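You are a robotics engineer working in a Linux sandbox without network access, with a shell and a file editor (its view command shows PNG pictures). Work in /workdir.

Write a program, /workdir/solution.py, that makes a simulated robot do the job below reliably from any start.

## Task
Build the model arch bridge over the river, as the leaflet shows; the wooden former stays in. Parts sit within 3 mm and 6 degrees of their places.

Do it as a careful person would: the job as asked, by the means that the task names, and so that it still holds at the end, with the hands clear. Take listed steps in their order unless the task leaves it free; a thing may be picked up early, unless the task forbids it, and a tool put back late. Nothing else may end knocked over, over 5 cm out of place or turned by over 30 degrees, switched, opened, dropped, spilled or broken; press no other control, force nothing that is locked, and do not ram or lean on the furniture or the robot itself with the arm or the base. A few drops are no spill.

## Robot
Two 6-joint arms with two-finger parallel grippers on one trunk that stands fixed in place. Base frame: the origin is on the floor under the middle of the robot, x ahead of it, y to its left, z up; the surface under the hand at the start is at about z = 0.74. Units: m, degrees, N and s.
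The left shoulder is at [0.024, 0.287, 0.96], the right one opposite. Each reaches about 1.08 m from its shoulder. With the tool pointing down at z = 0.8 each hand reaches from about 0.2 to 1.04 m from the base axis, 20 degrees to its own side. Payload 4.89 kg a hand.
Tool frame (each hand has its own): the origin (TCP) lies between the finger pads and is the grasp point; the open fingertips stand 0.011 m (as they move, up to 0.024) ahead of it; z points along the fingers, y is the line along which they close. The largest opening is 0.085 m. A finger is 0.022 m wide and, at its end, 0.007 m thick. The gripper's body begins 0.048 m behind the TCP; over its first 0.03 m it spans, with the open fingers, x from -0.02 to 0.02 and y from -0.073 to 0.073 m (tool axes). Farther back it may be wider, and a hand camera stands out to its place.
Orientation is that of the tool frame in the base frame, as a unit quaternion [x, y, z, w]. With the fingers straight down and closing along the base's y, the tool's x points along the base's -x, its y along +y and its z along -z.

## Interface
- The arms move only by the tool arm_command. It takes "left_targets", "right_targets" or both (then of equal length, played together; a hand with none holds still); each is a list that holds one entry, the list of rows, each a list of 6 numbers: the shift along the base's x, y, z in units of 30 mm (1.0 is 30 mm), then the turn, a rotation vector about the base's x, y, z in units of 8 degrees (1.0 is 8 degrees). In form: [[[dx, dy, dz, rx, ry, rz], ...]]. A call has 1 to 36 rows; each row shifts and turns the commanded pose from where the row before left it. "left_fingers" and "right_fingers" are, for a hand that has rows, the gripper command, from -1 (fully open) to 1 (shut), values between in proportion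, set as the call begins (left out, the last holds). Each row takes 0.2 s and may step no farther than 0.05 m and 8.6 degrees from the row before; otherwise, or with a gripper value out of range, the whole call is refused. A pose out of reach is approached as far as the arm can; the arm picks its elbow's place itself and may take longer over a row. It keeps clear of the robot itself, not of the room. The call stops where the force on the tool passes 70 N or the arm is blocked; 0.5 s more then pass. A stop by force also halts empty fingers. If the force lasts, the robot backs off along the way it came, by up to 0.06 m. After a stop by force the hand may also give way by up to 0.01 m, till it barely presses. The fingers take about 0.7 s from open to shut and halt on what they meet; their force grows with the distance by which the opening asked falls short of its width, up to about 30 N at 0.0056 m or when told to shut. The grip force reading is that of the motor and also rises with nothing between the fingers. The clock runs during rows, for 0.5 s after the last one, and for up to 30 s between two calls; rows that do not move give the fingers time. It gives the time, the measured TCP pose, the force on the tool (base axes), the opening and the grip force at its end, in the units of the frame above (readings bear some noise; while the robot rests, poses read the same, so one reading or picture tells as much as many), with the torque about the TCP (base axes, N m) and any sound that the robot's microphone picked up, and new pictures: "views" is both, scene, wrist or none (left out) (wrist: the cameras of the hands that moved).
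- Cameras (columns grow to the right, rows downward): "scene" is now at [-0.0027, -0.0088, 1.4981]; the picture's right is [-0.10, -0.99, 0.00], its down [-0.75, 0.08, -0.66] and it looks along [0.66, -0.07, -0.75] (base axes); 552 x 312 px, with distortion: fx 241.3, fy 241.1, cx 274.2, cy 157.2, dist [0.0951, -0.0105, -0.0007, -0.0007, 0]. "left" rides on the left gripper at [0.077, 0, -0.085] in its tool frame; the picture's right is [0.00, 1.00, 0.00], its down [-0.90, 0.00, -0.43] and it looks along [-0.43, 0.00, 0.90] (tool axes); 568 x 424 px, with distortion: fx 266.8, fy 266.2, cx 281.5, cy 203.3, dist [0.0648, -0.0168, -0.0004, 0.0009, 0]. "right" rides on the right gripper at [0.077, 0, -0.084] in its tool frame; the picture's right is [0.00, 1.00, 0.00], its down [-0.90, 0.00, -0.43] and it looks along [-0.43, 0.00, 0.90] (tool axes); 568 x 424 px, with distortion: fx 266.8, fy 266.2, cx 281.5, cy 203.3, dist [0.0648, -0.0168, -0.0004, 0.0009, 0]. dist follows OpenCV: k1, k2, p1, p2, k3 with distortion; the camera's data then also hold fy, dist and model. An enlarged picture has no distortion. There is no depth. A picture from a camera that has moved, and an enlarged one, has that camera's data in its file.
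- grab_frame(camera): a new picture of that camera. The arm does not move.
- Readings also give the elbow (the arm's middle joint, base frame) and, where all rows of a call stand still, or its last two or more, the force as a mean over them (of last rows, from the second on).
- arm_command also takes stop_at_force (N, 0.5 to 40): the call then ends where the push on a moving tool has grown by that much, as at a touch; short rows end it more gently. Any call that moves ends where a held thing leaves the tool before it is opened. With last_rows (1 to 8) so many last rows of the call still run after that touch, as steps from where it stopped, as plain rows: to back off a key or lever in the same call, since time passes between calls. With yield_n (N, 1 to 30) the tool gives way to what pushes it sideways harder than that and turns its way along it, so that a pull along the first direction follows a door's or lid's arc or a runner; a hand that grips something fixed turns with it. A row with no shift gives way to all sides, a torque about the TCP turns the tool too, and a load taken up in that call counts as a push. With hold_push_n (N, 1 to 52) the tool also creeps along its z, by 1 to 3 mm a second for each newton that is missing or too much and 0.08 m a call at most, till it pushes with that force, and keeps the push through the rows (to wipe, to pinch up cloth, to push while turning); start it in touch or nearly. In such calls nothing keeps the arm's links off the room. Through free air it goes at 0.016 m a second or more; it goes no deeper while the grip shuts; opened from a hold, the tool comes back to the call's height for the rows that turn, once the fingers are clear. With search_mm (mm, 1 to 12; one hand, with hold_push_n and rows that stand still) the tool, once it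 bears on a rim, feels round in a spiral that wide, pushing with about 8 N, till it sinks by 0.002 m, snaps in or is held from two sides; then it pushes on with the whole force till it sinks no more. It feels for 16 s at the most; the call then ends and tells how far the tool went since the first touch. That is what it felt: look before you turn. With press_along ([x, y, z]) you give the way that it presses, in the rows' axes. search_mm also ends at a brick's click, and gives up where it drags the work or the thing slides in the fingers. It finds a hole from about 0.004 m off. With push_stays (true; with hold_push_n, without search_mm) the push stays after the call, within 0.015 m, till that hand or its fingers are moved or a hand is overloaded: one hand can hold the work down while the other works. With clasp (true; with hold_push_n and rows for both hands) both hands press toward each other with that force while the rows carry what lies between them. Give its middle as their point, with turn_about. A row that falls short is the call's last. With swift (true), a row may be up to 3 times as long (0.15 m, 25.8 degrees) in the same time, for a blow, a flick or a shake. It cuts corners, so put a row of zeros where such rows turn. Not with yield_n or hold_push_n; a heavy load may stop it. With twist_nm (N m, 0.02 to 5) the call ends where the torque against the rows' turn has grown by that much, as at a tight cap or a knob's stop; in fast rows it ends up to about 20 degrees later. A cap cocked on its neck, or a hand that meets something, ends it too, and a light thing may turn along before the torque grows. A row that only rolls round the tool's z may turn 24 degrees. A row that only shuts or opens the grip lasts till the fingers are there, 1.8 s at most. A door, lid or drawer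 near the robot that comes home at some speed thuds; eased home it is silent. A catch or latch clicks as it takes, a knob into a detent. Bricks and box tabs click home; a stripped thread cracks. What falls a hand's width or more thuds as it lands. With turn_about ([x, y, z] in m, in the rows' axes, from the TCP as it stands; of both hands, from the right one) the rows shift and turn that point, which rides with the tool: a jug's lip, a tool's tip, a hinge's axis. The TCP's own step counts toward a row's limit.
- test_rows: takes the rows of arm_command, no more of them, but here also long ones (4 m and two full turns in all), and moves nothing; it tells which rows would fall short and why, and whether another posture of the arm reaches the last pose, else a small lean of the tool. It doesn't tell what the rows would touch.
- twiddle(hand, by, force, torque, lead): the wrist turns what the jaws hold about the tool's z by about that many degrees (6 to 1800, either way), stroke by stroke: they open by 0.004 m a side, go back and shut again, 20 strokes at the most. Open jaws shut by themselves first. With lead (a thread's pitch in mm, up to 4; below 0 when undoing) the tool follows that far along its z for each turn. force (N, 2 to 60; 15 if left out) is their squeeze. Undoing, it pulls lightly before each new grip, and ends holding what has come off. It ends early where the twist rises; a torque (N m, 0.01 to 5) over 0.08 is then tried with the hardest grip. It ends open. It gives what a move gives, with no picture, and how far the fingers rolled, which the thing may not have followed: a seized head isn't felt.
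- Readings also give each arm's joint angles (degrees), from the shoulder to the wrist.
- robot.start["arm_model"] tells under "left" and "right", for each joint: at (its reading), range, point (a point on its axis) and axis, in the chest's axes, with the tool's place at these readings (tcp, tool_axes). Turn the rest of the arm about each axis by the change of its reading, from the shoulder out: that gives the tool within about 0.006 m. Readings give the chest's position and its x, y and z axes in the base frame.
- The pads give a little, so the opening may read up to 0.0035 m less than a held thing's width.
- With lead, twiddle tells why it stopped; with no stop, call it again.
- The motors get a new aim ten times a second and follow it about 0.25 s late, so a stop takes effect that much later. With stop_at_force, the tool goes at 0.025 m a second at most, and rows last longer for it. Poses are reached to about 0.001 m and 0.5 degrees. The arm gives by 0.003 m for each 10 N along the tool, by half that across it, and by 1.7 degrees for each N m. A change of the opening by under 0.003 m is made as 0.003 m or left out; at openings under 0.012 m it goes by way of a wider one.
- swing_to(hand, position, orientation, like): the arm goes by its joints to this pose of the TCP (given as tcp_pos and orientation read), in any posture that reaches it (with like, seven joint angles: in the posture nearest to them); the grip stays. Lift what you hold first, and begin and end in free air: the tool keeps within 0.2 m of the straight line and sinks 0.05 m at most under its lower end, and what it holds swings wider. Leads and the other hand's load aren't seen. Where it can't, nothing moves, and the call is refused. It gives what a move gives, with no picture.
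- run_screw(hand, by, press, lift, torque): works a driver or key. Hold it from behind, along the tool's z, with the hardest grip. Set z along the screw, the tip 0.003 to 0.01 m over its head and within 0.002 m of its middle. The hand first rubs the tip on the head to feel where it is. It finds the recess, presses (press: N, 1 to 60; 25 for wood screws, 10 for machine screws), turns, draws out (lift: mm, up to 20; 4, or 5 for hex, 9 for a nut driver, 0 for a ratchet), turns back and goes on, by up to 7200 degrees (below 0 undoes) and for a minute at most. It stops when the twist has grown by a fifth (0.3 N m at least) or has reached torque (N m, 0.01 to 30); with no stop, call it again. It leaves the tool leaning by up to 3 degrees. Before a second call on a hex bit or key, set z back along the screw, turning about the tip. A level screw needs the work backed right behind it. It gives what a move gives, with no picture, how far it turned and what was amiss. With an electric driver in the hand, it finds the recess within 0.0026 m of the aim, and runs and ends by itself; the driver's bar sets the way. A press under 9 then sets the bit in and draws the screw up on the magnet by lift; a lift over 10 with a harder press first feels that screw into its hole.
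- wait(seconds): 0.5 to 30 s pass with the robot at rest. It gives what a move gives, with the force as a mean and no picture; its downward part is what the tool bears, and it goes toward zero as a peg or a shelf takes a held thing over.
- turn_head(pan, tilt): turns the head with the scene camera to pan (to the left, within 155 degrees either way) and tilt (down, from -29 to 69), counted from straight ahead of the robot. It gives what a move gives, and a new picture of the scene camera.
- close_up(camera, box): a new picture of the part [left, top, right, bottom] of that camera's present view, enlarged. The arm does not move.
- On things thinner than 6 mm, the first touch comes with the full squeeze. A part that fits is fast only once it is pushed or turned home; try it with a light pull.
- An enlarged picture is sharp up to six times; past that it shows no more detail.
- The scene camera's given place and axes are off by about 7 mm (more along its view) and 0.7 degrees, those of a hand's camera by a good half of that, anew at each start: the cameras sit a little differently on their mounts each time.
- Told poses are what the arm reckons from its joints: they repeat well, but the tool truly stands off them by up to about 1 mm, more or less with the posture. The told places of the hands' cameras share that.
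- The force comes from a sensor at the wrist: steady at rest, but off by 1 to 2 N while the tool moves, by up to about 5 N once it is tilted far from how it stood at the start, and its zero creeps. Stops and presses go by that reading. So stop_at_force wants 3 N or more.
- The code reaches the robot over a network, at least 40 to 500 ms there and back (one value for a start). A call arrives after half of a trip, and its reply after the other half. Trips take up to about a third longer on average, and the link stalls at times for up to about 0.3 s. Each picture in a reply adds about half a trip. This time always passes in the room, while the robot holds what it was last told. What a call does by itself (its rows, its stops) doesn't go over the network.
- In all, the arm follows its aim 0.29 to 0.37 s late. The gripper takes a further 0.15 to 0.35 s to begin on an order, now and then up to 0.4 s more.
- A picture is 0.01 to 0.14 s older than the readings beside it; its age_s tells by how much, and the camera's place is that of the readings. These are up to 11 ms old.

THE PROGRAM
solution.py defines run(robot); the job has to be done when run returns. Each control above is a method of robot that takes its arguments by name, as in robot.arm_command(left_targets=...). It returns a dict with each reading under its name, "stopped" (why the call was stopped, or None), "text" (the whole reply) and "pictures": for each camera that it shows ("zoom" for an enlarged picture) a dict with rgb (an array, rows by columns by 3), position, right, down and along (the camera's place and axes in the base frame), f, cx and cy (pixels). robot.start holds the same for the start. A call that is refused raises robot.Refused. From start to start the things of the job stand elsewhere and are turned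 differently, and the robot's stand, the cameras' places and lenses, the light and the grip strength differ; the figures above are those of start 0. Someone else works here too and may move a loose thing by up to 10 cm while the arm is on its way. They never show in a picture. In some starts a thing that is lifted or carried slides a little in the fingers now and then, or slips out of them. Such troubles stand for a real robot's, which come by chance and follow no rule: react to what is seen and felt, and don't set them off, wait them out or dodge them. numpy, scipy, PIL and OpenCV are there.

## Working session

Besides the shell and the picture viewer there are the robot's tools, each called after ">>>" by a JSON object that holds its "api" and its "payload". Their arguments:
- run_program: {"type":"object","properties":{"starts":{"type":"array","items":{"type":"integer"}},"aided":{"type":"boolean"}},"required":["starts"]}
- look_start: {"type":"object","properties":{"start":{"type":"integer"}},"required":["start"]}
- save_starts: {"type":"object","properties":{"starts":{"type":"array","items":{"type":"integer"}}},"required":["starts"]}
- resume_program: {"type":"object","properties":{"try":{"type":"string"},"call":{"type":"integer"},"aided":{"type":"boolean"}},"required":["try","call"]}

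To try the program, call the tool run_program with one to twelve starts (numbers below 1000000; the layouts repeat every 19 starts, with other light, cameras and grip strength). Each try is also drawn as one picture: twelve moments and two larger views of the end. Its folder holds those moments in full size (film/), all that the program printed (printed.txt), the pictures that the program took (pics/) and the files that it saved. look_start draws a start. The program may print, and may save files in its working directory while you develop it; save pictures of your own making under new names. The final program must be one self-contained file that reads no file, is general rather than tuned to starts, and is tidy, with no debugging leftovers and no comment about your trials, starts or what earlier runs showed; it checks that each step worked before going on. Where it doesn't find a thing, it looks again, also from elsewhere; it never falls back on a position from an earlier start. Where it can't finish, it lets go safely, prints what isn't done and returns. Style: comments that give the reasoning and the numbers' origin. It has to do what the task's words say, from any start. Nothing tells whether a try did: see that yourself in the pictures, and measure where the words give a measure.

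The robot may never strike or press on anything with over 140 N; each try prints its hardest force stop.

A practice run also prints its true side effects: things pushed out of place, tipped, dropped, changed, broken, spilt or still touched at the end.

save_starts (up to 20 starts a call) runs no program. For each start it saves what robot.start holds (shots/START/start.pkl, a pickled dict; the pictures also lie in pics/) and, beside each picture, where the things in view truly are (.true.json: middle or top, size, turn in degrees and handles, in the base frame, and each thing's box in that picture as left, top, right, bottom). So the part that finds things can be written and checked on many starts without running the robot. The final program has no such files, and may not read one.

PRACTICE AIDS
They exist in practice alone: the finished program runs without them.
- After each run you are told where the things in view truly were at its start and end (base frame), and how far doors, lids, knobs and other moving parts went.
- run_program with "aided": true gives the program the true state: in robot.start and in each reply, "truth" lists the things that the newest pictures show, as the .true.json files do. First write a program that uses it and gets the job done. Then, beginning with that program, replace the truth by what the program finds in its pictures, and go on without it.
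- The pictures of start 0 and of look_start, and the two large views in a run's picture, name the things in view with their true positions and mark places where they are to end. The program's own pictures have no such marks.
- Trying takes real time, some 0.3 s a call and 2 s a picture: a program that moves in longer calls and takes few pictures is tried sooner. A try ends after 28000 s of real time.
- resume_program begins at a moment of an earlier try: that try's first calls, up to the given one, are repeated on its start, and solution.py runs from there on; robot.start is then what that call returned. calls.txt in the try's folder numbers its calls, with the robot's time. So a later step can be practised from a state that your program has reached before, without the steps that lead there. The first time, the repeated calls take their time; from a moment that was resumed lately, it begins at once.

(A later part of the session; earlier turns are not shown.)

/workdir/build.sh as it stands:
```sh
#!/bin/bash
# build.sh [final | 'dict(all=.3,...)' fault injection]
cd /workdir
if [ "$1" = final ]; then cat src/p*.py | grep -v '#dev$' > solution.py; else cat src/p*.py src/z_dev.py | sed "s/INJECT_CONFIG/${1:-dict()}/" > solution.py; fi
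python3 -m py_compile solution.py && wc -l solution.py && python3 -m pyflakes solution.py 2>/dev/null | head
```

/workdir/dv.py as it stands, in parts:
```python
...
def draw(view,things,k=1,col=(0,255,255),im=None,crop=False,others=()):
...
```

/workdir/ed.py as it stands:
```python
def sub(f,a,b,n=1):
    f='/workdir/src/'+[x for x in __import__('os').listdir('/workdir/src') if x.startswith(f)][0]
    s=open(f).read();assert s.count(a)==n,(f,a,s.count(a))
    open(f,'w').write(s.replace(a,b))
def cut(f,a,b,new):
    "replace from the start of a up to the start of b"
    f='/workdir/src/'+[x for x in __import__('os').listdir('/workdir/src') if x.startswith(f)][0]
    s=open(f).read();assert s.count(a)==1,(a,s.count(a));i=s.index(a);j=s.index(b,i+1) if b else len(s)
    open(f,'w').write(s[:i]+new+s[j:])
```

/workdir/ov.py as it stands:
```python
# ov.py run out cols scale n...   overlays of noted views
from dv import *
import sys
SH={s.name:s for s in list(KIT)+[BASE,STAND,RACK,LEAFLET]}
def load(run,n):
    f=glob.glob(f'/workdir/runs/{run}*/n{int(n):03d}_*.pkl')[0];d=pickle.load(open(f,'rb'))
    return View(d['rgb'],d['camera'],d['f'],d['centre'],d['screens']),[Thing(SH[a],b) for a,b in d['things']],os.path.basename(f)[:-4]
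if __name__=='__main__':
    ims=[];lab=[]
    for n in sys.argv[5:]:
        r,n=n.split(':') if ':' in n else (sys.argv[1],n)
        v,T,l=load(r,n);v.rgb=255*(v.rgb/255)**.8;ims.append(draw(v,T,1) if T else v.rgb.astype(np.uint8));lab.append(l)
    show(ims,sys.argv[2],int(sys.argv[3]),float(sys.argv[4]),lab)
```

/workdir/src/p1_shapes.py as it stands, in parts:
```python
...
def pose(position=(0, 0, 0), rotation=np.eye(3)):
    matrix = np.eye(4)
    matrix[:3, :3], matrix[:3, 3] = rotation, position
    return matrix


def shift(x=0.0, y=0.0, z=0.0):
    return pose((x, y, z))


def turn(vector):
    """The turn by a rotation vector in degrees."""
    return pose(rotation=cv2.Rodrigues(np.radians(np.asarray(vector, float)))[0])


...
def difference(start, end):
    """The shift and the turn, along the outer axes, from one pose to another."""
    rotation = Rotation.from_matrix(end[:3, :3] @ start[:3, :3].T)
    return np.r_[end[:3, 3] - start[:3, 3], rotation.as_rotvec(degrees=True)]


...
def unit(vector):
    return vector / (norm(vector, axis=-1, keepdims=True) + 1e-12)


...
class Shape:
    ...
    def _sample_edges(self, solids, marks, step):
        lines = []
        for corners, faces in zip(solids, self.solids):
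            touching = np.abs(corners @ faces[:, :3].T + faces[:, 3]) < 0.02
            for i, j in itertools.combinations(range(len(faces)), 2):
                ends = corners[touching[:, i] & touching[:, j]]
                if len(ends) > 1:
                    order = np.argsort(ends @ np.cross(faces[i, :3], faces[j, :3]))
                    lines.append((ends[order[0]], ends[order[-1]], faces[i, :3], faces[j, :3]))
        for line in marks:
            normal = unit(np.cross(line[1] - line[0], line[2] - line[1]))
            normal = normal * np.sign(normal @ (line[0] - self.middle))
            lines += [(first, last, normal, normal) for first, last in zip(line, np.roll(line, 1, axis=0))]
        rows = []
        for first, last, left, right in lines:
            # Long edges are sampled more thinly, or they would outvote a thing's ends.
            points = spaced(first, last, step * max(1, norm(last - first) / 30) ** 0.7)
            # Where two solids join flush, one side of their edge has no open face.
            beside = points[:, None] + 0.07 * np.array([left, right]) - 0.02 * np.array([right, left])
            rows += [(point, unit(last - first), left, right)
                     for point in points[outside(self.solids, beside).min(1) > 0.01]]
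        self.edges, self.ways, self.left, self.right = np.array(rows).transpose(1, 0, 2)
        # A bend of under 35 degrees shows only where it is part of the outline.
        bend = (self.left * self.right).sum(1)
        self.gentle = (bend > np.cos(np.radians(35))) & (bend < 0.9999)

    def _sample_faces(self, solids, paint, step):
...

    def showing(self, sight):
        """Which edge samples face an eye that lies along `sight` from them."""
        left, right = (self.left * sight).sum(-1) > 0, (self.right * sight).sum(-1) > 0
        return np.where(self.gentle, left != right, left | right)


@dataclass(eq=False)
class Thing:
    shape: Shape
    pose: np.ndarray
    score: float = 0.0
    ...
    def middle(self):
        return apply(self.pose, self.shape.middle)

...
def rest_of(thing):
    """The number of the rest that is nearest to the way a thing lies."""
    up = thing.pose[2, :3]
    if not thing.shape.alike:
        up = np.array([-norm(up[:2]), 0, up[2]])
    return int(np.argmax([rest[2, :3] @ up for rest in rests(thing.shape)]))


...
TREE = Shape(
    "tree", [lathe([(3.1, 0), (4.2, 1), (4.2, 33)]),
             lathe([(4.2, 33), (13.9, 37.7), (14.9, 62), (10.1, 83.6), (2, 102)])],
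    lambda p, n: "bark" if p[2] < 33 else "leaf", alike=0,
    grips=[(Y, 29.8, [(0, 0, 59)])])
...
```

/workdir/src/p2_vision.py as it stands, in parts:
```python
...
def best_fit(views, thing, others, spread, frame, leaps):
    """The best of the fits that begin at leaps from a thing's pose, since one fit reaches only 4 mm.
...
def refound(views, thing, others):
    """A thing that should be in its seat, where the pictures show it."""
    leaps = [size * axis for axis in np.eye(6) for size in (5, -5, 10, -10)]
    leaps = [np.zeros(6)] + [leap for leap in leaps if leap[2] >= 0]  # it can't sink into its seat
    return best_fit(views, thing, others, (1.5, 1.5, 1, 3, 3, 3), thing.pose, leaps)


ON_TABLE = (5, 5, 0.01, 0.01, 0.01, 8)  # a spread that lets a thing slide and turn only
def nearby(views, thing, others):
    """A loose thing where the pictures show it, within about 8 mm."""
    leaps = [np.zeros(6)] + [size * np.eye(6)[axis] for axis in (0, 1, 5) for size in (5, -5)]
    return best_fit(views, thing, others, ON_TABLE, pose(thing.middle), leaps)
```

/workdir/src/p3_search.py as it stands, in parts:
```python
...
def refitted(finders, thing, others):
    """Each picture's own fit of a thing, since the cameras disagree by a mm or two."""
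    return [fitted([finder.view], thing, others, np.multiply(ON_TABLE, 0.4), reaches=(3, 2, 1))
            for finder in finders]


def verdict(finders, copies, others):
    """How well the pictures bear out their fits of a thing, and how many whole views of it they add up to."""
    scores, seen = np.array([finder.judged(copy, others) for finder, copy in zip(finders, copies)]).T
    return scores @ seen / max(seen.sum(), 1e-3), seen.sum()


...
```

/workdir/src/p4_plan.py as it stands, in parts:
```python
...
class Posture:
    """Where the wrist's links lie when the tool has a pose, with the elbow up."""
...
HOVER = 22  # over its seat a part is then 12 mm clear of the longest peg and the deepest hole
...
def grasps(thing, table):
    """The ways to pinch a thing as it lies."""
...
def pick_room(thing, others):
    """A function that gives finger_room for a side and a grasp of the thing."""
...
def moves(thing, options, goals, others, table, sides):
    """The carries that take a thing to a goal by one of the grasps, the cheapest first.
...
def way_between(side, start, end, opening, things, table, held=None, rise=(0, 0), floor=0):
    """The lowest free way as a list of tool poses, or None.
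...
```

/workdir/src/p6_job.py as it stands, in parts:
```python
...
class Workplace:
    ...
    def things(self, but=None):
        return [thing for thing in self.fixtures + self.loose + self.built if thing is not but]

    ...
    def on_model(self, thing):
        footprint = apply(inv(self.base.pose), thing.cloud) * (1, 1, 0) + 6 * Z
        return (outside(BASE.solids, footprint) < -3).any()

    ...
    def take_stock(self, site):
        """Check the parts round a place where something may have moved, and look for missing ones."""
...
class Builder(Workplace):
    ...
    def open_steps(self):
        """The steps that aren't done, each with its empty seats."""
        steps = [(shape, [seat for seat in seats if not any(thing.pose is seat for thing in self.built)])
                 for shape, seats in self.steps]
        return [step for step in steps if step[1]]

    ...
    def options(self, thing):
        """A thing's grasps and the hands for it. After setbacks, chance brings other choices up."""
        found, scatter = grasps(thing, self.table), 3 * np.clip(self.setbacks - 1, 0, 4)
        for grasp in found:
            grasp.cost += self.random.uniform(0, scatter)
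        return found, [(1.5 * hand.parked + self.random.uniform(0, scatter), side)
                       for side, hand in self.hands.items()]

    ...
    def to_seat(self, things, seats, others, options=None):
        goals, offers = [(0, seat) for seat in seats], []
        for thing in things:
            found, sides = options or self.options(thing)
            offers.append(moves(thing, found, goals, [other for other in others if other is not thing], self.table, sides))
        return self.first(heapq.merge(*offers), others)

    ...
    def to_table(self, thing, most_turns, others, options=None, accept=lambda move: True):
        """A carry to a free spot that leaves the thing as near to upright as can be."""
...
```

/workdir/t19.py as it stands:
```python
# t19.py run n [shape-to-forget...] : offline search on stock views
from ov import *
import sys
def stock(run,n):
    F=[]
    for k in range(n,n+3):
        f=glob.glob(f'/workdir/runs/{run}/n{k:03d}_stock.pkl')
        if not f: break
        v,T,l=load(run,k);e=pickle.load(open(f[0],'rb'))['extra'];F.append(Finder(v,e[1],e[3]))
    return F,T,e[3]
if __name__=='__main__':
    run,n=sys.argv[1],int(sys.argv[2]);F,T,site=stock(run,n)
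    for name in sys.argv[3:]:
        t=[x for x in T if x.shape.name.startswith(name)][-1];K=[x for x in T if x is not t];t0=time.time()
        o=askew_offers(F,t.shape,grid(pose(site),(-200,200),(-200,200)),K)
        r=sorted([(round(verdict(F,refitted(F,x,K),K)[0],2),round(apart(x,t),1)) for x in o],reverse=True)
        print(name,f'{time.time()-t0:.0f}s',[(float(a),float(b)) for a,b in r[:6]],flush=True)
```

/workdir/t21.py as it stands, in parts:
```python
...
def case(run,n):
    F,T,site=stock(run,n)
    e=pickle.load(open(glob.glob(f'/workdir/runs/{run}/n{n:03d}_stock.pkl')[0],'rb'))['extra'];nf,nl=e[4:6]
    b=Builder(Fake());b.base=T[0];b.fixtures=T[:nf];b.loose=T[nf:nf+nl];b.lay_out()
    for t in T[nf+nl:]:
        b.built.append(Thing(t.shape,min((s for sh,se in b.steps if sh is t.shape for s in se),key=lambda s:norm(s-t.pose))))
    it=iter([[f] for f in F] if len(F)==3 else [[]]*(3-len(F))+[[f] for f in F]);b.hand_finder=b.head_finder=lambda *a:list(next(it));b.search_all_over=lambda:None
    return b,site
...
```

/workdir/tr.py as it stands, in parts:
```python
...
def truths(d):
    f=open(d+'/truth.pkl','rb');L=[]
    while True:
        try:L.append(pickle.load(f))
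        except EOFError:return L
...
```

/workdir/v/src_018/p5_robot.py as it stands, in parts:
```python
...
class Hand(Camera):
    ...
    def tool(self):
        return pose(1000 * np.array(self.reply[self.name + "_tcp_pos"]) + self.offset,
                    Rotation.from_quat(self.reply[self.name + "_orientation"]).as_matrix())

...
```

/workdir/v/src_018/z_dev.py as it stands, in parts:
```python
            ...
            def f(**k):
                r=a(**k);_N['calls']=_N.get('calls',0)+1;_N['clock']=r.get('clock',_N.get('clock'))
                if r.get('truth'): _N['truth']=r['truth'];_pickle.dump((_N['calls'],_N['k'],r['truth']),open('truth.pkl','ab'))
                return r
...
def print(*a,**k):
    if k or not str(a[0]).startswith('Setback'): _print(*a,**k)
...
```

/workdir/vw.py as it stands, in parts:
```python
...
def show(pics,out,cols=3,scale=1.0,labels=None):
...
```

View /workdir/v/o.png

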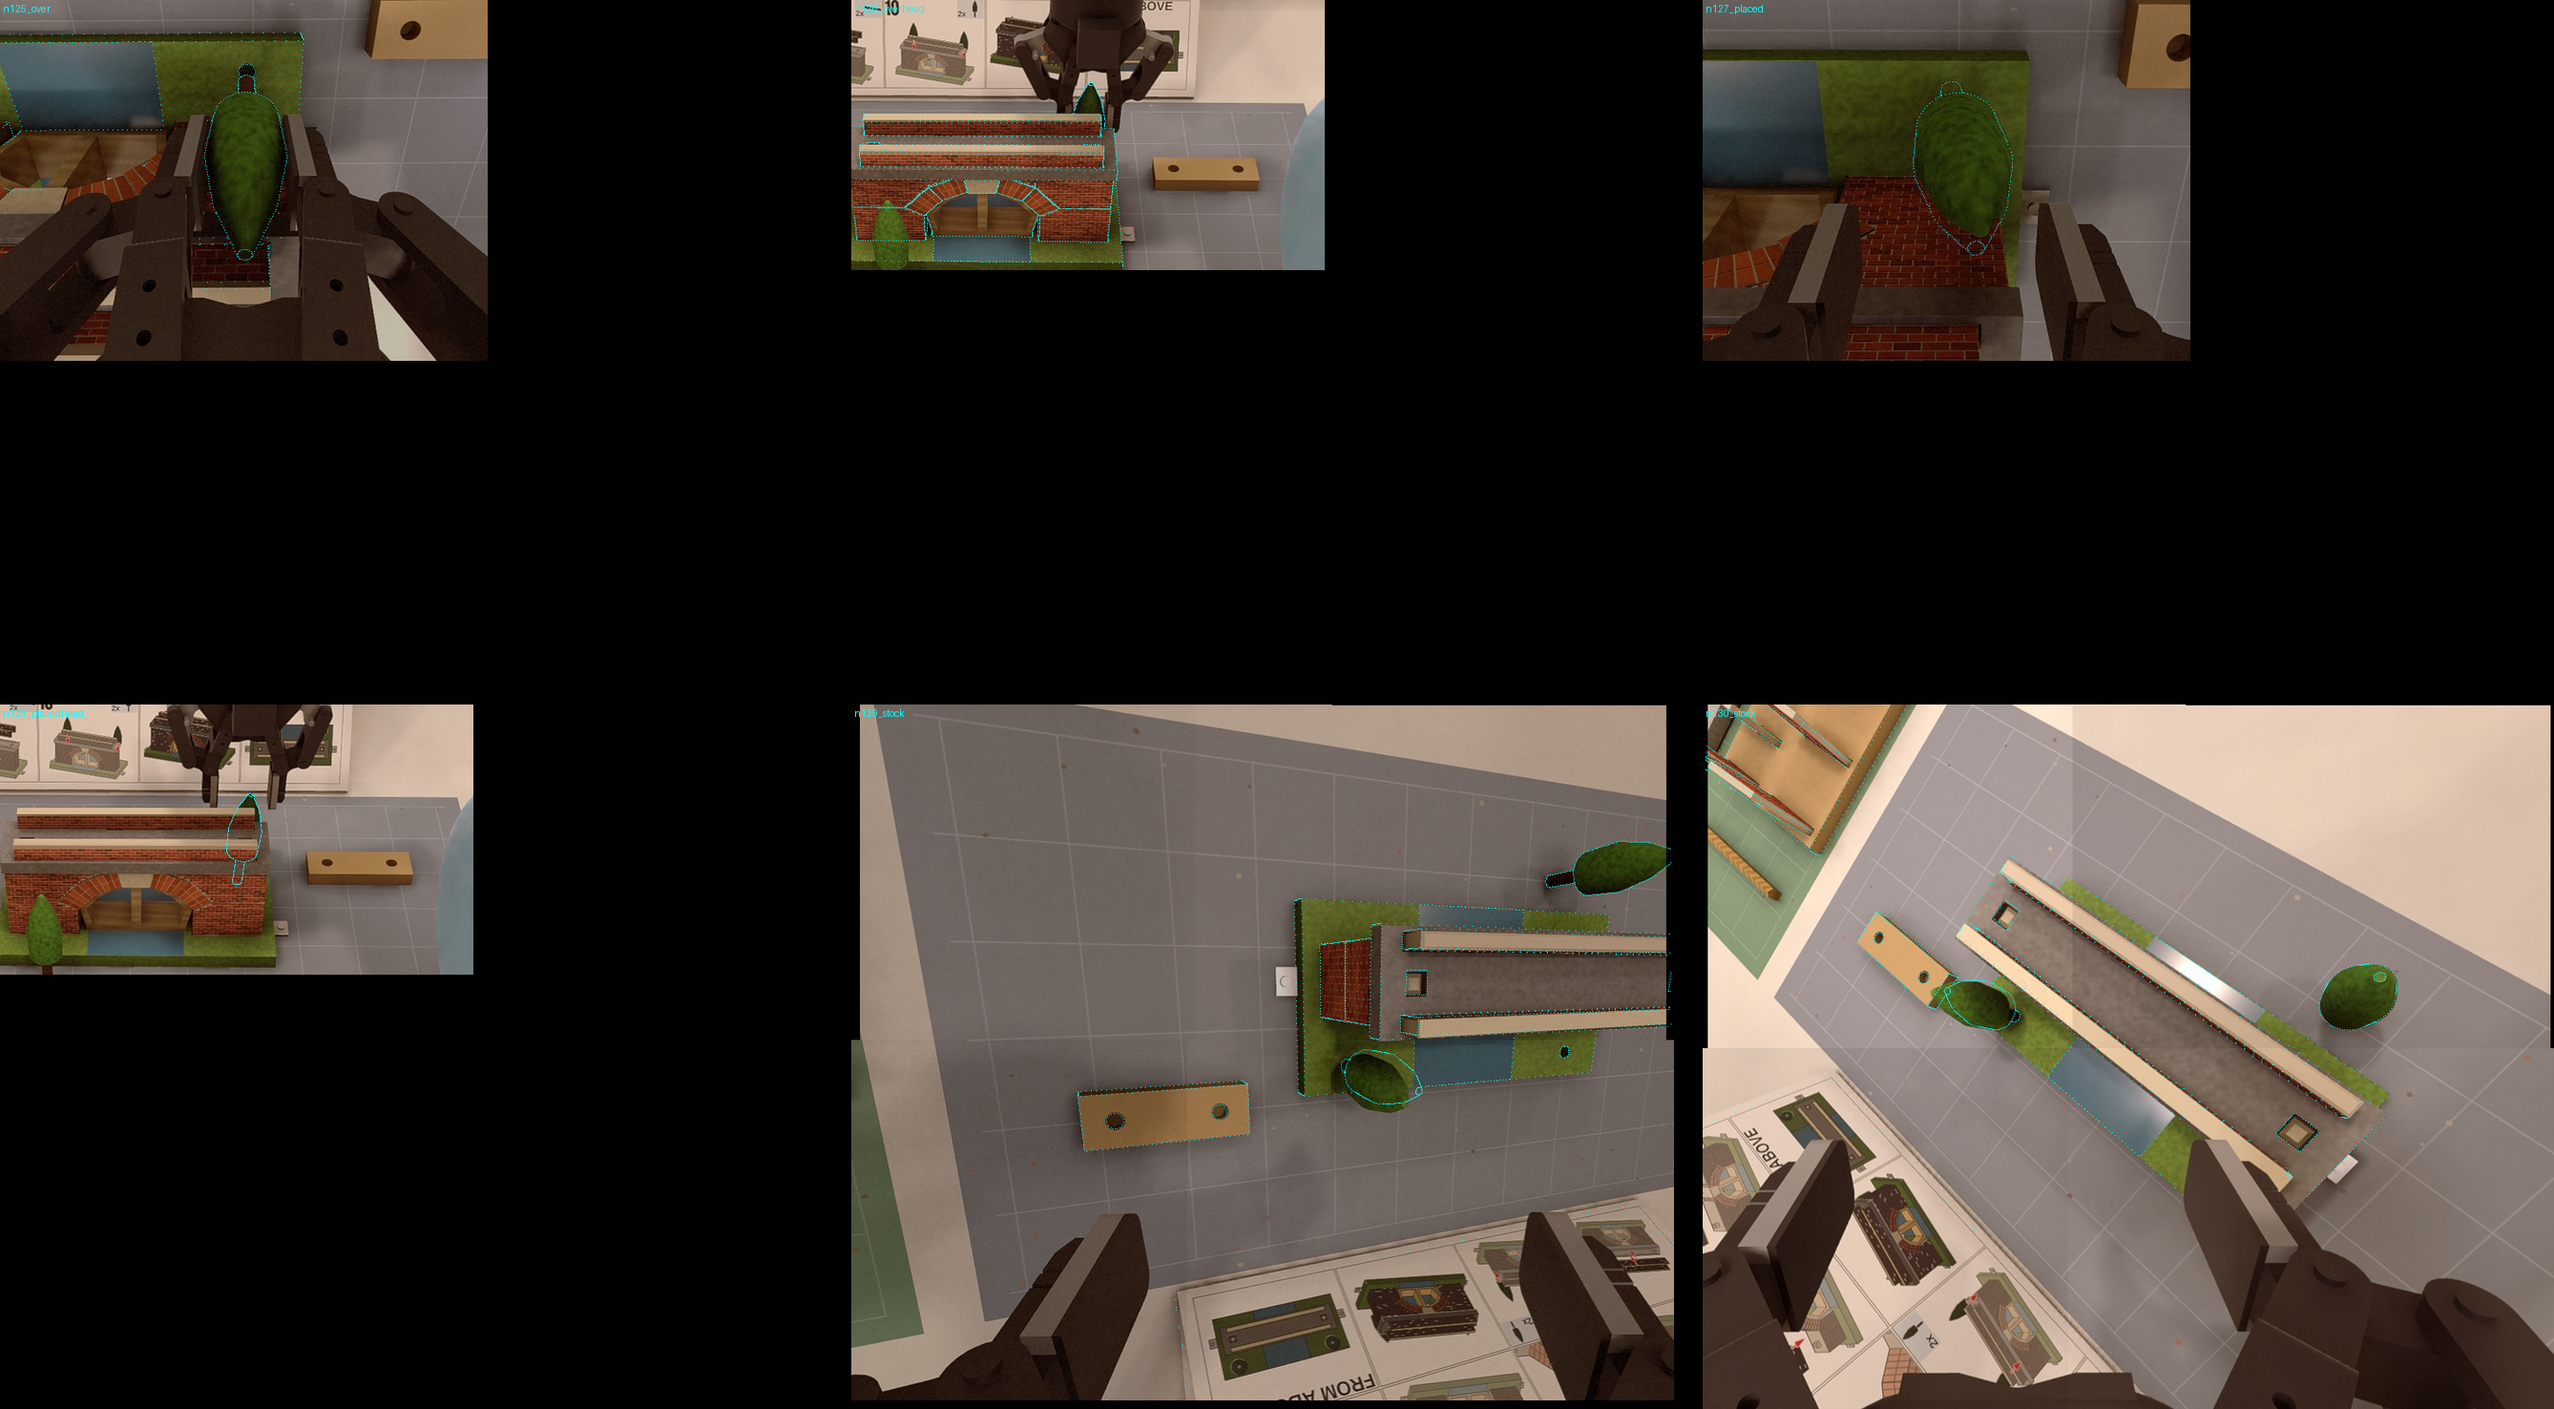

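```bash
cd /workdir && python3 - <<'Q'
import glob,re
for d in sorted(glob.glob('runs/01[3-9]*')):
    try: L=open(d+'/log.txt').read().split('\n')
    except: continue
    on=False
    for l in L:
        w=l.split('] ',1)[-1]
        if w.startswith('move '): on=w.startswith('move tree') and '744.' in w or w.startswith('move tree') and '743.' in w
        if on and w.split(' ')[0] in('seat','placed'): print(d[5:],re.sub(' +',' ',w)[:120])
Q
cat tr.py; ls runs/019_start24 | head; sed -n 440,448p runs/019_start24/calls.txt | cut -c1-300
```

```text
014_start1 seat [-0.1 0.52 -0.9 -0.21 -0.17 -0.21] [ 0.2 -0.3 4.4]
014_start1 placed #71 0.89 [-0.27 0.25 0.12] [ 0.22 1.45 -0.03]
014_start1 seat [-0.73 1.37 9.44 0.07 0.18 0.16] [-0.3 0.1 0.8]
014_start1 seat [-0.49 -0.36 -0.57 0.04 -0.13 -0.1 ] [-0.3 -0.8 4.7]
014_start1 placed #77 0.94 [ 0.03 -0.42 0.03] [ 0.02 1.59 -0.05]
014_start5 seat [-0.11 0.22 -0.78 0.15 -0.05 0.11] [-0.7 -0.3 3.9]
014_start5 placed #82 0.95 [-1.36 0.07 -0.06] [0.18 0.83 0.38]
015_start12 seat [-0.06 -0.19 -0.7 -0.23 -0.14 -0.23] [-0.5 0.2 4.2]
015_start12 placed #95 0.92 0.25 [ 0.16 -0.11 -0.02] [ 0.13 -0.05 -0.1 ]
015_start12 seat [ 0.04 -0.06 -0.52 -0.01 -0.12 0.21] [-1.1 -0.2 3.8]
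015_start12 placed #100 0.95 0.89 [-0.31 0.3 -0.53] [ 0.03 -0.39 -0.93]
015_start14 seat [ 0.31 -0.04 -1.04 -0.14 0.11 0.15] [ 0. -1.1 4.6]
015_start14 placed #103 0.90 1.28 [-0.48 -0.58 -0.59] [-0.08 -0.6 0.16]
015_start14 seat [-0.13 0.16 0.04 -0.18 0.06 -0.18] [0. 0. 5.4]
015_start14 placed #112 0.92 1.98 [-0.24 -1.22 -0.02] [ 0.82 -0.1 0.16]
015_start18 seat [ 0.2 0.53 -0.33 0.06 -0. -0.02] [-0.9 0.1 4.6]
015_start18 placed #83 0.95 0.55 [ 0.1 0.52 -0.08] [-0.03 -0.05 0.97]
015_start18 seat [ 0.16 -0.82 -0.25 0.21 -0.03 -0.11] [-0.8 -0.1 3.9]
015_start18 placed #92 0.94 0.52 [ 0.14 -0.41 -0.18] [ 0.09 -0.09 -0.74]
015_start2 seat [-0.01 0.06 -0.76 0.15 0.01 0.21] [0.1 0.5 4.1]
015_start2 placed #83 0.94 0.86 [ 0.06 -0.15 -0.68] [ 0.37 0.17 -0.2 ]
015_start2 seat [ 0.05 -1.08 9.09 -0.12 0.2 0.08] [-0.4 -0.1 0.6]
015_start2 seat [-0.1 0.31 -0.88 0.05 0.29 0.15] [-1. 0.2 5.3]
015_start2 placed #90 0.92 0.54 [-0.09 0.16 -0.15] [0.04 0.44 1.18]
016_start23 seat [ 0.09 -0.09 -0.26 -0.07 0.18 -0.01] [-0.8 -0.1 5.8]
016_start23 placed #99 0.94 0.51 [0.18 0.11 0.07] [-0.23 0.25 -0.7 ]
016_start23 seat [-0.05 0.66 -0.67 -0.09 -0.18 -0.17] [-0.4 0.6 4. ]
016_start23 placed #104 0.96 0.49 [ 0.02 0.34 -0.23] [-0. -0.29 -0.8 ]
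016_start25 seat [-0.08 0.05 -0.22 0.1 0.12 -0.06] [-0.8 0.3 4.5]
016_start25 placed #120 0.96 0.48 [-0.36 -0.01 0.1 ] [ 0.04 -0.11 0.54]
016_start25 seat [ 0.32 0.43 -0.72 -0.01 0.24 -0.04] [-0.9 -1.5 3.8]
016_start25 placed #125 0.88 1.27 [-0.65 0. -0.74] [ 0.21 -0.41 -0.21]
016_start26 seat [-0.15 -0.42 -0.48 0.2 -0.22 -0.04] [-0.7 1.9 4.7]
016_start26 placed #110 0.94 1.64 [-0.58 -0.74 -0.26] [ 0.58 -0.48 0.25]
016_start26 seat [ 0.56 -0.22 -0.48 -0.11 0.03 0.2 ] [-0.4 -0.4 3.9]
016_start26 placed #115 0.95 1.05 [-0.29 -0.29 -0.08] [ 0.04 -0.8 -0.89]
016_start27 seat [-0.52 -0. -0.38 0.09 -0.13 0.12] [-0.8 0. 3.9]
016_start27 placed #120 0.95 2.58 [-1.18 0.33 0.36] [-0.12 -1.5 0.24]
016_start27 seat [-0.3 0.52 -0.95 -0.2 0.04 0.22] [-0.8 0.7 5. ]
016_start27 placed #129 0.91 0.87 [0.4 0.04 0.06] [-0.01 0.53 -1. ]
017_start29 seat [ 0.38 -0.11 -0.61 0. 0.14 0.11] [-1.3 -0.3 6.4]
017_start29 placed #109 0.95 0.76 [ 0.65 0.04 -0.09] [ 0.04 0.12 -0.31]
017_start29 seat [ 0.25 0.09 -0.56 -0.02 0.12 -0.18] [-0.4 -1.2 3.9]
017_start29 placed #114 0.95 2.28 [-0.93 -0.14 -0.54] [ 0.24 -1.4 0.29]
017_start30 seat [-0.22 -0.27 -0.46 -0.09 -0.22 -0.18] [-0.2 0.7 4.2]
017_start30 placed #142 0.94 1.64 [-0.66 -0.46 -0.26] [ 0.12 -0.95 0.16]
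017_start30 seat [-0.38 -0.53 -0.06 0.05 0.11 -0.16] [-0.9 0.4 5.1]
017_start30 placed #147 0.96 0.66 [-0.34 -0.2 -0.19] [-0.11 -0.31 0.26]
018_start34 seat [-0.2 0.1 -0.33 -0.18 0.15 0.1 ] [-0.9 0. 4.5]
018_start34 placed #129 0.96 0.92 [-0.36 -0.29 -0.6 ] [ 0.22 -0.16 0.99]
018_start34 seat [-0.51 -0.07 -0.12 0.33 -0.21 -0.16] [-0.7 -0.1 4.4]
018_start34 placed #144 0.94 0.93 [-0.53 -0.16 -0.29] [ 0.28 -0.29 0.69]
019_start24 seat [ 0.11 -0.35 -0.78 0.18 0.13 0.16] [-0.4 -0.2 4. ]
019_start24 placed #127 0.87 7.12 [ 2.48 -3.54 1.24] [ 3.61 -0.56 -0.94]
019_start24 seat [-0.51 0.04 -0.59 -0.08 -0.16 -0.02] [-0.5 -1.4 4.1]
019_start24 placed #237 0.95 0.63 [-0.33 0.11 -0.31] [ 0.08 -0.24 0.18]
019_start34 seat [-0.1 -0.68 -0.22 0.03 -0.11 -0.24] [-0.7 -0.1 3.8]
019_start34 placed #105 0.96 0.98 [ 0.47 -0.02 -0.26] [-0.15 0.52 0.48]
019_start34 seat [ 0.28 0.3 -0.23 -0.06 -0.07 -0.37] [-0.5 -0.5 5.9]
019_start34 placed #110 0.87 2.22 [-0.93 -0.36 -0.65] [ 0.71 -1.04 0.93]
019_start36 seat [ 0.47 0.35 -0.09 -0.13 -0.11 -0.06] [-1.3 -0.9 5.5]
019_start36 placed #105 0.96 1.03 [-0.31 -0.27 -0.31] [ 0.12 -0.67 0.27]
019_start36 seat [ 0.04 -0.29 -1.09 0.26 -0.01 -0.17] [-0.7 0.7 4.7]
019_start36 placed #119 0.96 1.00 [ 0.04 -0.07 -0.86] [ 0.14 0.46 -1.03]
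# tr.py run : from truth.pkl (aided runs), each part's last true miss from its seat
import pickle,sys,glob,numpy as np
def truths(d):
    f=open(d+'/truth.pkl','rb');L=[]
    while True:
        try:L.append(pickle.load(f))
        except EOFError:return L
SEAT={'brick abutment':[(0,80,773),(0,-80,773)],'curved brick spandrel':[(0,68,815),(0,-68,815)],'wooden arch former':[(0,0,780)],'brick arch segment':[(0,48.6,797),(0,-48.6,797),(0,26.6,813),(0,-26.6,813)],'keystone':[(0,0,819)],'road deck':[(0,0,834)],'parapet wall':[(20,0,846),(-20,0,846)],'model poplar tree':[(54,92,795),(54,-92,795)]}
if __name__=='__main__':
  for d in sorted(glob.glob('runs/'+sys.argv[1]+'*')):
    L=truths(d);T=[x for c,k,t in L[-8:] for x in t if x['name'] in SEAT]
    f=[x for x in T if 'former' in x['name']][-1]['centre'];B=np.array([round((f[0]*1000-5.6)/50)*50+5.6,round((f[1]*1000-19.75)/50)*50+19.75,0]);o=[]
    for n,S in SEAT.items():
        for s in S:
            c=[(np.linalg.norm(np.array(x['centre'])*1000-B-s),x['tilt']) for x in T if x['name']==n];c=[x for x in c if x[0]<12][-1:] or [(99,0)]
            o.append(f"{n.split()[-1][:2]}{c[0][0]:.1f}"+(f"/{c[0][1]}" if c[0][1] and 'seg' not in n else ''))
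    print(d[5:],*o)
calls.txt
film
film.png
log.txt
n001_base.pkl
n002_calibrate.pkl
n003_calibrate.pkl
n004_calibrate.pkl
n005_calibrate.pkl
n006_calibrate.pkl
440 1379.7 s close_up
441 1380.0 s close_up
442 1382.1 s arm_command
443 1387.7 s arm_command
444 1388.7 s arm_command
445 1391.1 s arm_command
446 1392.7 s arm_command
447 1392.8 s close_up
448 1393.1 s close_up
```

```bash
cd /workdir && cat dv.py | head -30; ./build.sh && cat > t26.py <<'Q'
from t21 import *
from tr import truths
b,site=case('019_start24',129)
F,T,site=stock('019_start24',129)
tree=[t for t in b.built if t.shape is TREE][0]
for c,k,t in truths('runs/019_start24'):
    if 440<=c<=463: print(c,[(np.round(np.array(x['centre'])*1000,1),x['tilt']) for x in t if 'tree' in x['name']])
others=b.things(tree);views=[f.view for f in F]
print('seat',tree.middle)
for a in range(0,360,45):
    leap=np.r_[0,0,0,10*np.cos(np.radians(a)),10*np.sin(np.radians(a)),0]
    s=best_fit(views,tree,others,(1.5,1.5,1,3,3,3),tree.pose,[leap])
    print(a,round(s.score,2),s.middle.round(1),difference(tree.pose,s.pose).round(1),verdict(F,refitted(F,s,others),others))
Q
python3 t26.py
```

```text
import os;os.environ['OMP_NUM_THREADS']='1';os.environ['OPENBLAS_NUM_THREADS']='1'
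import glob,time,pickle
exec(''.join(open(f).read() for f in sorted(glob.glob('/workdir/src/p*.py'))));note=lambda *a:None
from data import tiles,truth,base_xy
from vw import show
np.set_printoptions(precision=2,suppress=True,linewidth=170)
KIND={'brick abutment':ABUTMENT,'curved brick spandrel':SPANDREL,'wooden arch former':FORMER,'brick arch segment':SEGMENT,'keystone':KEYSTONE,'road deck':DECK,'parapet wall':PARAPET,'model poplar tree':TREE}
def true_things(s):
    return [Thing(KIND[t['name']],shift(t['centre'][0]*1000,t['centre'][1]*1000,740)@turn(Z*t['yaw'])) for t in truth(s) if t['name'] in KIND]
BASES={1:(655.6,-30),3:(705.6,20),17:(705.6,120)}
def true_base(s):
    b=BASES[s] if s in BASES else base_xy(s)*1000
    return Thing(BASE,shift(*b,740)@turn(Z*90))
def as_view(p):
    C=np.c_[p['right'],p['down'],p['along']];u,_,vt=np.linalg.svd(C)
    rgb=p['rgb']
    if 'dist' in p:
        K=np.array([[p['f'],0,p['cx']],[0,p['fy'],p['cy']],[0,0,1]]);K2=K.copy();K2[1,1]=p['f']
        rgb=cv2.undistort(rgb,K,np.array(p['dist']),None,K2)
    return View(rgb,pose(np.array(p['position'])*1000,u@vt),p['f'],(p['cx'],p['cy']))
def scene_view(s): return stitched([as_view(e['pic']) for e in tiles(s)[1:]])
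def draw(view,things,k=1,col=(0,255,255),im=None,crop=False,others=()):
    if im is None: im=cv2.resize(view.rgb.clip(0,255).astype(np.uint8),None,fx=k,fy=k,interpolation=cv2.INTER_CUBIC)
    U=[]
    for t in things:
        P=apply(t.pose,t.shape.edges[t.shape.showing(apply(inv(t.pose),view.eye)-t.shape.edges)]);P=P[view.sees(P,list(things)+list(others))]
        u=((view.project(P)+.5)*k-.5).round().astype(int);U.append(u)
        for a in u:
            if k>=2: cv2.circle(im,tuple(a),1,col,-1)
            else: im[a[1],a[0]]=col
2185 solution.py
440 [(array([735.,  94., 791.]), 0), (array([859., -72., 816.]), 0)]
441 [(array([735.,  94., 791.]), 0), (array([859., -72., 816.]), 0)]
442 [(array([735.,  94., 791.]), 0), (array([859., -72., 809.]), 0)]
443 [(array([735.,  94., 791.]), 0), (array([860., -72., 795.]), 1)]
444 [(array([735.,  94., 791.]), 0), (array([860., -72., 795.]), 1)]
445 [(array([735.,  94., 791.]), 0), (array([862., -76., 795.]), 6)]
446 [(array([735.,  94., 791.]), 0), (array([862., -76., 795.]), 6)]
447 [(array([735.,  94., 791.]), 0), (array([862., -76., 795.]), 6)]
448 [(array([735.,  94., 791.]), 0), (array([862., -76., 795.]), 6)]
449 [(array([735.,  94., 791.]), 0), (array([862., -76., 795.]), 6)]
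450 [(array([735.,  94., 791.]), 0), (array([862., -76., 795.]), 6)]
451 [(array([735.,  94., 791.]), 0), (array([862., -76., 795.]), 6)]
452 [(array([735.,  94., 791.]), 0), (array([862., -76., 795.]), 6)]
453 [(array([735.,  94., 791.]), 0), (array([862., -76., 795.]), 6)]
454 [(array([735.,  94., 791.]), 0), (array([862., -76., 795.]), 6)]
455 [(array([735.,  94., 791.]), 0), (array([862., -76., 795.]), 6)]
456 [(array([735.,  94., 791.]), 0), (array([862., -76., 795.]), 6)]
457 [(array([735.,  94., 791.]), 0), (array([862., -76., 795.]), 6)]
458 [(array([735.,  94., 791.]), 0), (array([862., -76., 795.]), 6)]
459 [(array([735.,  94., 791.]), 0), (array([862., -76., 795.]), 6)]
460 [(array([735.,  94., 791.]), 0), (array([862., -76., 795.]), 6)]
461 [(array([735.,  94., 791.]), 0), (array([862., -76., 795.]), 6)]
462 [(array([735.,  94., 791.]), 0), (array([862., -76., 795.]), 6)]
463 [(array([735.,  94., 791.]), 0), (array([862., -76., 795.]), 6)]
seat [859.51 -72.01 795.41]
0 0.49 [862.7 -74.7 795.5] [-0.9 -4.5  0.3 -1.9  4.7  0.7] (np.float64(0.4177729770361454), np.float64(2.0289497716894975))
45 0.32 [862.6 -68.7 795.4] [-1.7 -1.1  0.4 -4.9  5.4 -0.2] (np.float64(0.2556103630153922), np.float64(2.018453380468405))
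90 0.38 [859.  -67.4 795.5] [ 0.2 -0.3  0.4 -5.5 -0.8 -0.1] (np.float64(0.2974047305361727), np.float64(1.9706195991910278))
135 0.34 [858.1 -67.9 793.7] [ 6.1  0.7 -1.  -3.8 -8.4 -0.2] (np.float64(0.3345154970426887), np.float64(1.881727582197442))
180 0.24 [854.1 -71.3 793.1] [-0.4  1.4 -2.   0.7 -5.6 -0.2] (np.float64(0.3006083171720588), np.float64(1.8068825910931174))
225 0.4 [856.6 -74.8 797.6] [ 1.   0.1  2.4  3.4 -4.3 -1.1] (np.float64(0.3380192600709523), np.float64(2.0681908439051297))
270 0.55 [862.2 -75.8 795. ] [ 2.7  0.  -0.2  4.3 -0.   0.5] (np.float64(0.5649298437104754), np.float64(2.060619599191028))
315 0.9 [862.5 -75.7 795.7] [-0.2  0.3  0.5  4.5  3.5  1.2] (np.float64(0.6943442589129603), np.float64(2.0617867138017383))
```

```bash
cd /workdir && python3 - <<'Q'
from ed import *
sub('p2','''    leaps = [np.zeros(6)] + [leap for leap in leaps if leap[2] >= 0]  # it can't sink into its seat
''','''    leaps = [np.zeros(6)] + [leap for leap in leaps if leap[2] >= 0]  # it can't sink into its seat
    if not thing.shape.alike:  # a tree can lean any way in its hole
        leaps += [np.r_[0, 0, 0, x, y, 0] for x in (-7, 7) for y in (-7, 7)]
''')
Q
cat > t26.py <<'Q'
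from t21 import *
b,site=case('019_start24',129)
b.take_stock(site)
for t in b.loose: print(t.shape.name,t.middle,t.score,rest_of(t),b.on_model(t))
tree=[t for t in b.loose if b.on_model(t)][0]
shape,seats=b.open_steps()[0];others=b.things(tree)
G=grasps(tree,b.table);print(len(G))
room=pick_room(tree,others)
ok=[(g.cost,s,room(s,g),g.tool[:3,2].round(2),g.tool[:3,1].round(2)) for g in sorted(G,key=lambda g:g.cost)[:200] for s in (1,-1)]
for o in [o for o in ok if o[2]][:10]: print(o)
t0=time.time();m=b.to_seat([tree],seats,b.things());print(m and (m.cost,m.side,m.goal[:3,3],m.opening),time.time()-t0)
Q
python3 t26.py
```

```text
tree [735.37  94.77 791.4 ] 0.987372786782807 0 False
tree [862.49 -75.65 795.7 ] 0.9034015107062019 0 True
1224
(0.030431368963202744, -1, (np.float32(2.9838085), 43.8), array([ 0.01,  0.06, -1.  ]), array([-0.24, -0.97, -0.06]))
(0.030431368963202744, -1, (np.float32(2.9838085), 43.8), array([ 0.01,  0.06, -1.  ]), array([0.24, 0.97, 0.06]))
(0.05142099521157433, -1, (0.0, 43.8), array([-0.  ,  0.08, -1.  ]), array([-0.02,  1.  ,  0.08]))
(0.05214573335464945, -1, (np.float64(13.24373511172042), 43.8), array([-0.04,  0.07, -1.  ]), array([-0.48, -0.87, -0.04]))
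(0.05214573335464945, -1, (np.float64(13.24373511172042), 43.8), array([-0.04,  0.07, -1.  ]), array([0.48, 0.87, 0.04]))
(0.07038190281317581, -1, (np.float64(0.22367144140484935), 43.8), array([-0.05,  0.08, -1.  ]), array([-0.24, -0.97, -0.06]))
(0.07038190281317581, -1, (np.float32(9.566629), 43.8), array([ 0.08,  0.04, -1.  ]), array([-0.24, -0.97, -0.06]))
(0.07038190281317581, -1, (np.float32(9.566629), 43.8), array([ 0.08,  0.04, -1.  ]), array([0.24, 0.97, 0.06]))
(0.07038190281317581, -1, (np.float64(0.22367144140484935), 43.8), array([-0.05,  0.08, -1.  ]), array([0.24, 0.97, 0.06]))
(0.09133739500872334, -1, (0.0, 43.8), array([ 0.07,  0.08, -0.99]), array([ 0.02, -1.  , -0.08]))
(np.float64(1.7946854766888838), -1, array([859.51, -72.01, 744.41]), 43.8) 5.6906445026397705
```

```bash
cd /workdir && cat > t26.py <<'Q'
from t21 import *
b,site=case('019_start24',129)
b.take_stock(site)
tree=[t for t in b.loose if not b.on_model(t)][0]
shape,seats=b.open_steps()[0];others=b.things(tree)
G=grasps(tree,b.table);print(len(G))
room=pick_room(tree,others)
ok=[(g.cost,s,room(s,g),g.tool[:3,2].round(2),g.tool[:3,1].round(2)) for g in sorted(G,key=lambda g:g.cost)[:200] for s in (1,-1)]
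for o in [o for o in ok if o[2]][:5]: print(o)
t0=time.time();m=b.to_seat([tree],seats,b.things());print(m and (m.cost,m.side,m.goal[:3,3],m.opening),time.time()-t0)
t0=time.time();m=b.to_table(tree,np.inf,others);print(m and (m.cost,m.side,m.goal[:3,3],m.opening),time.time()-t0)
print([ (t.shape.name,t.middle.round()) for t in b.fixtures])
Q
python3 t26.py
```

```text
1224
(7.596955461580006e-09, -1, (np.float32(11.752992), 43.8), array([ 0.,  0., -1.]), array([-0.45, -0.9 , -0.  ]))
(7.596955461580006e-09, 1, (np.float32(11.752992), 43.8), array([ 0.,  0., -1.]), array([0.45, 0.9 , 0.  ]))
(7.596955461580006e-09, -1, (np.float32(11.752992), 43.8), array([ 0.,  0., -1.]), array([0.45, 0.9 , 0.  ]))
(1.2135835070228768e-08, 1, (0.0, 43.8), array([ 0.,  0., -1.]), array([0.2 , 0.98, 0.  ]))
(1.2135835070228768e-08, -1, (0.0, 43.8), array([ 0.,  0., -1.]), array([0.2 , 0.98, 0.  ]))
None 61.21245837211609
(np.float64(2.8942661467444024), -1, array([605.72, 100.31, 740.4 ]), 43.8) 0.4533357620239258
[('base', array([818.,  20., 747.])), ('leaflet', array([1089.,   20.,  872.])), ('tree stand', array([ 883., -187.,  747.])), ('rack', array([ 781., -427.,  788.]))]
```

```bash
cd /workdir && cat > t26.py <<'Q'
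from t21 import *
b,site=case('019_start24',129)
b.take_stock(site)
tree=[t for t in b.loose if not b.on_model(t)][0]
shape,seats=b.open_steps()[0];others=b.things(tree)
found,sides=b.options(tree)
for seat in seats:
  for k,m in enumerate(moves(tree,found,[(0,seat)],others,b.table,sides)):
    if k>3: break
    t0=time.time();w=way_between(m.side,m.grasp.tool,shift(z=HOVER)@m.put,m.grasp.width,others,b.table,Thing(TREE,m.grasp.grip),(25,3))
    print(seat[:3,3],m.cost,m.side,m.grasp.tool[:3,0].round(2),m.grasp.tool[:3,2].round(2),m.put[:3,0].round(2),m.put[:3,2].round(2),w is not None,time.time()-t0,Posture(m.side,m.grasp.tool).spin,Posture(m.side,m.put).spin,Posture(m.side,m.put).stretch)
Q
python3 t26.py
```

```text
[859.74 111.99 744.41] 1.5090980655406194 1 [-0.98  0.2   0.  ] [ 0.  0. -1.] [ 1. -0.  0.] [ 0.  0. -1.] False 10.397465467453003 -3.9888771048290153 168.0036185709336 752.8639273331236
[859.74 111.99 744.41] 1.5090980714076687 1 [-1.   -0.06  0.  ] [-0.  0. -1.] [ 1. -0.  0.] [ 0.  0. -1.] False 10.558320760726929 -18.988938928854274 168.00357977316665 752.8612047746208
[859.74 111.99 744.41] 1.5115967145385587 1 [1.   0.06 0.  ] [-0.  0. -1.] [ 1. -0.  0.] [ 0.  0. -1.] False 6.820888996124268 161.01106107114575 168.00347118392287 752.8535843619129
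[859.74 111.99 744.41] 2.78571429827639 1 [-0.98  0.2   0.  ] [ 0.  0. -1.] [ 1. -0.  0.] [ 0.  0. -1.] False 10.9755539894104 -3.9888860391600787 168.00361809724708 753.2603542392229
```

```bash
cd /workdir && python3 - <<'Q'
from ed import *
sub('p1','''        self.gentle = (bend > np.cos(np.radians(35))) & (bend < 0.9999)
''','''        self.marked = bend > 0.9999
        self.gentle = (bend > np.cos(np.radians(35))) & ~self.marked
''')
cut('p1','''    def showing(self, sight):''','''

@dataclass(eq=False)
class Thing''','''    def showing(self, sight):
        """Which edge samples face an eye that lies along `sight` from them. Marks blur at under 15 degrees."""
        left, right = ((normals * unit(sight)).sum(-1) > 0.26 * self.marked for normals in (self.left, self.right))
        return np.where(self.gentle, left != right, left | right)
''')
Q
cat > t27.py <<'Q'
from ov import *
import re
ims=[];lab=[]
for a in sys.argv[1:]:
    run,n=a.split(':');v,T,l=load(run,n);t=T[0]
    s=nearby([v],t,[]);up=Thing(t.shape,t.pose@shift(*t.shape.middle)@turn(X*180)@shift(*-t.shape.middle));u=nearby([v],up,[])
    print(a,rest_of(t),round(s.score,2),round(u.score,2))
    v.rgb=255*(v.rgb/255)**.8;ims.append(draw(v,[s],2));lab.append(a)
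show(ims,'v/o.png',2,.8,lab)
Q
python3 t27.py 019_start24:79 019_start24:83 019_start24:98 019_start24:103
```

```text
019_start24:79 0 0.8 0.69
019_start24:83 0 0.73 0.74
019_start24:98 2 0.66 0.66
019_start24:103 2 0.67 0.64
```

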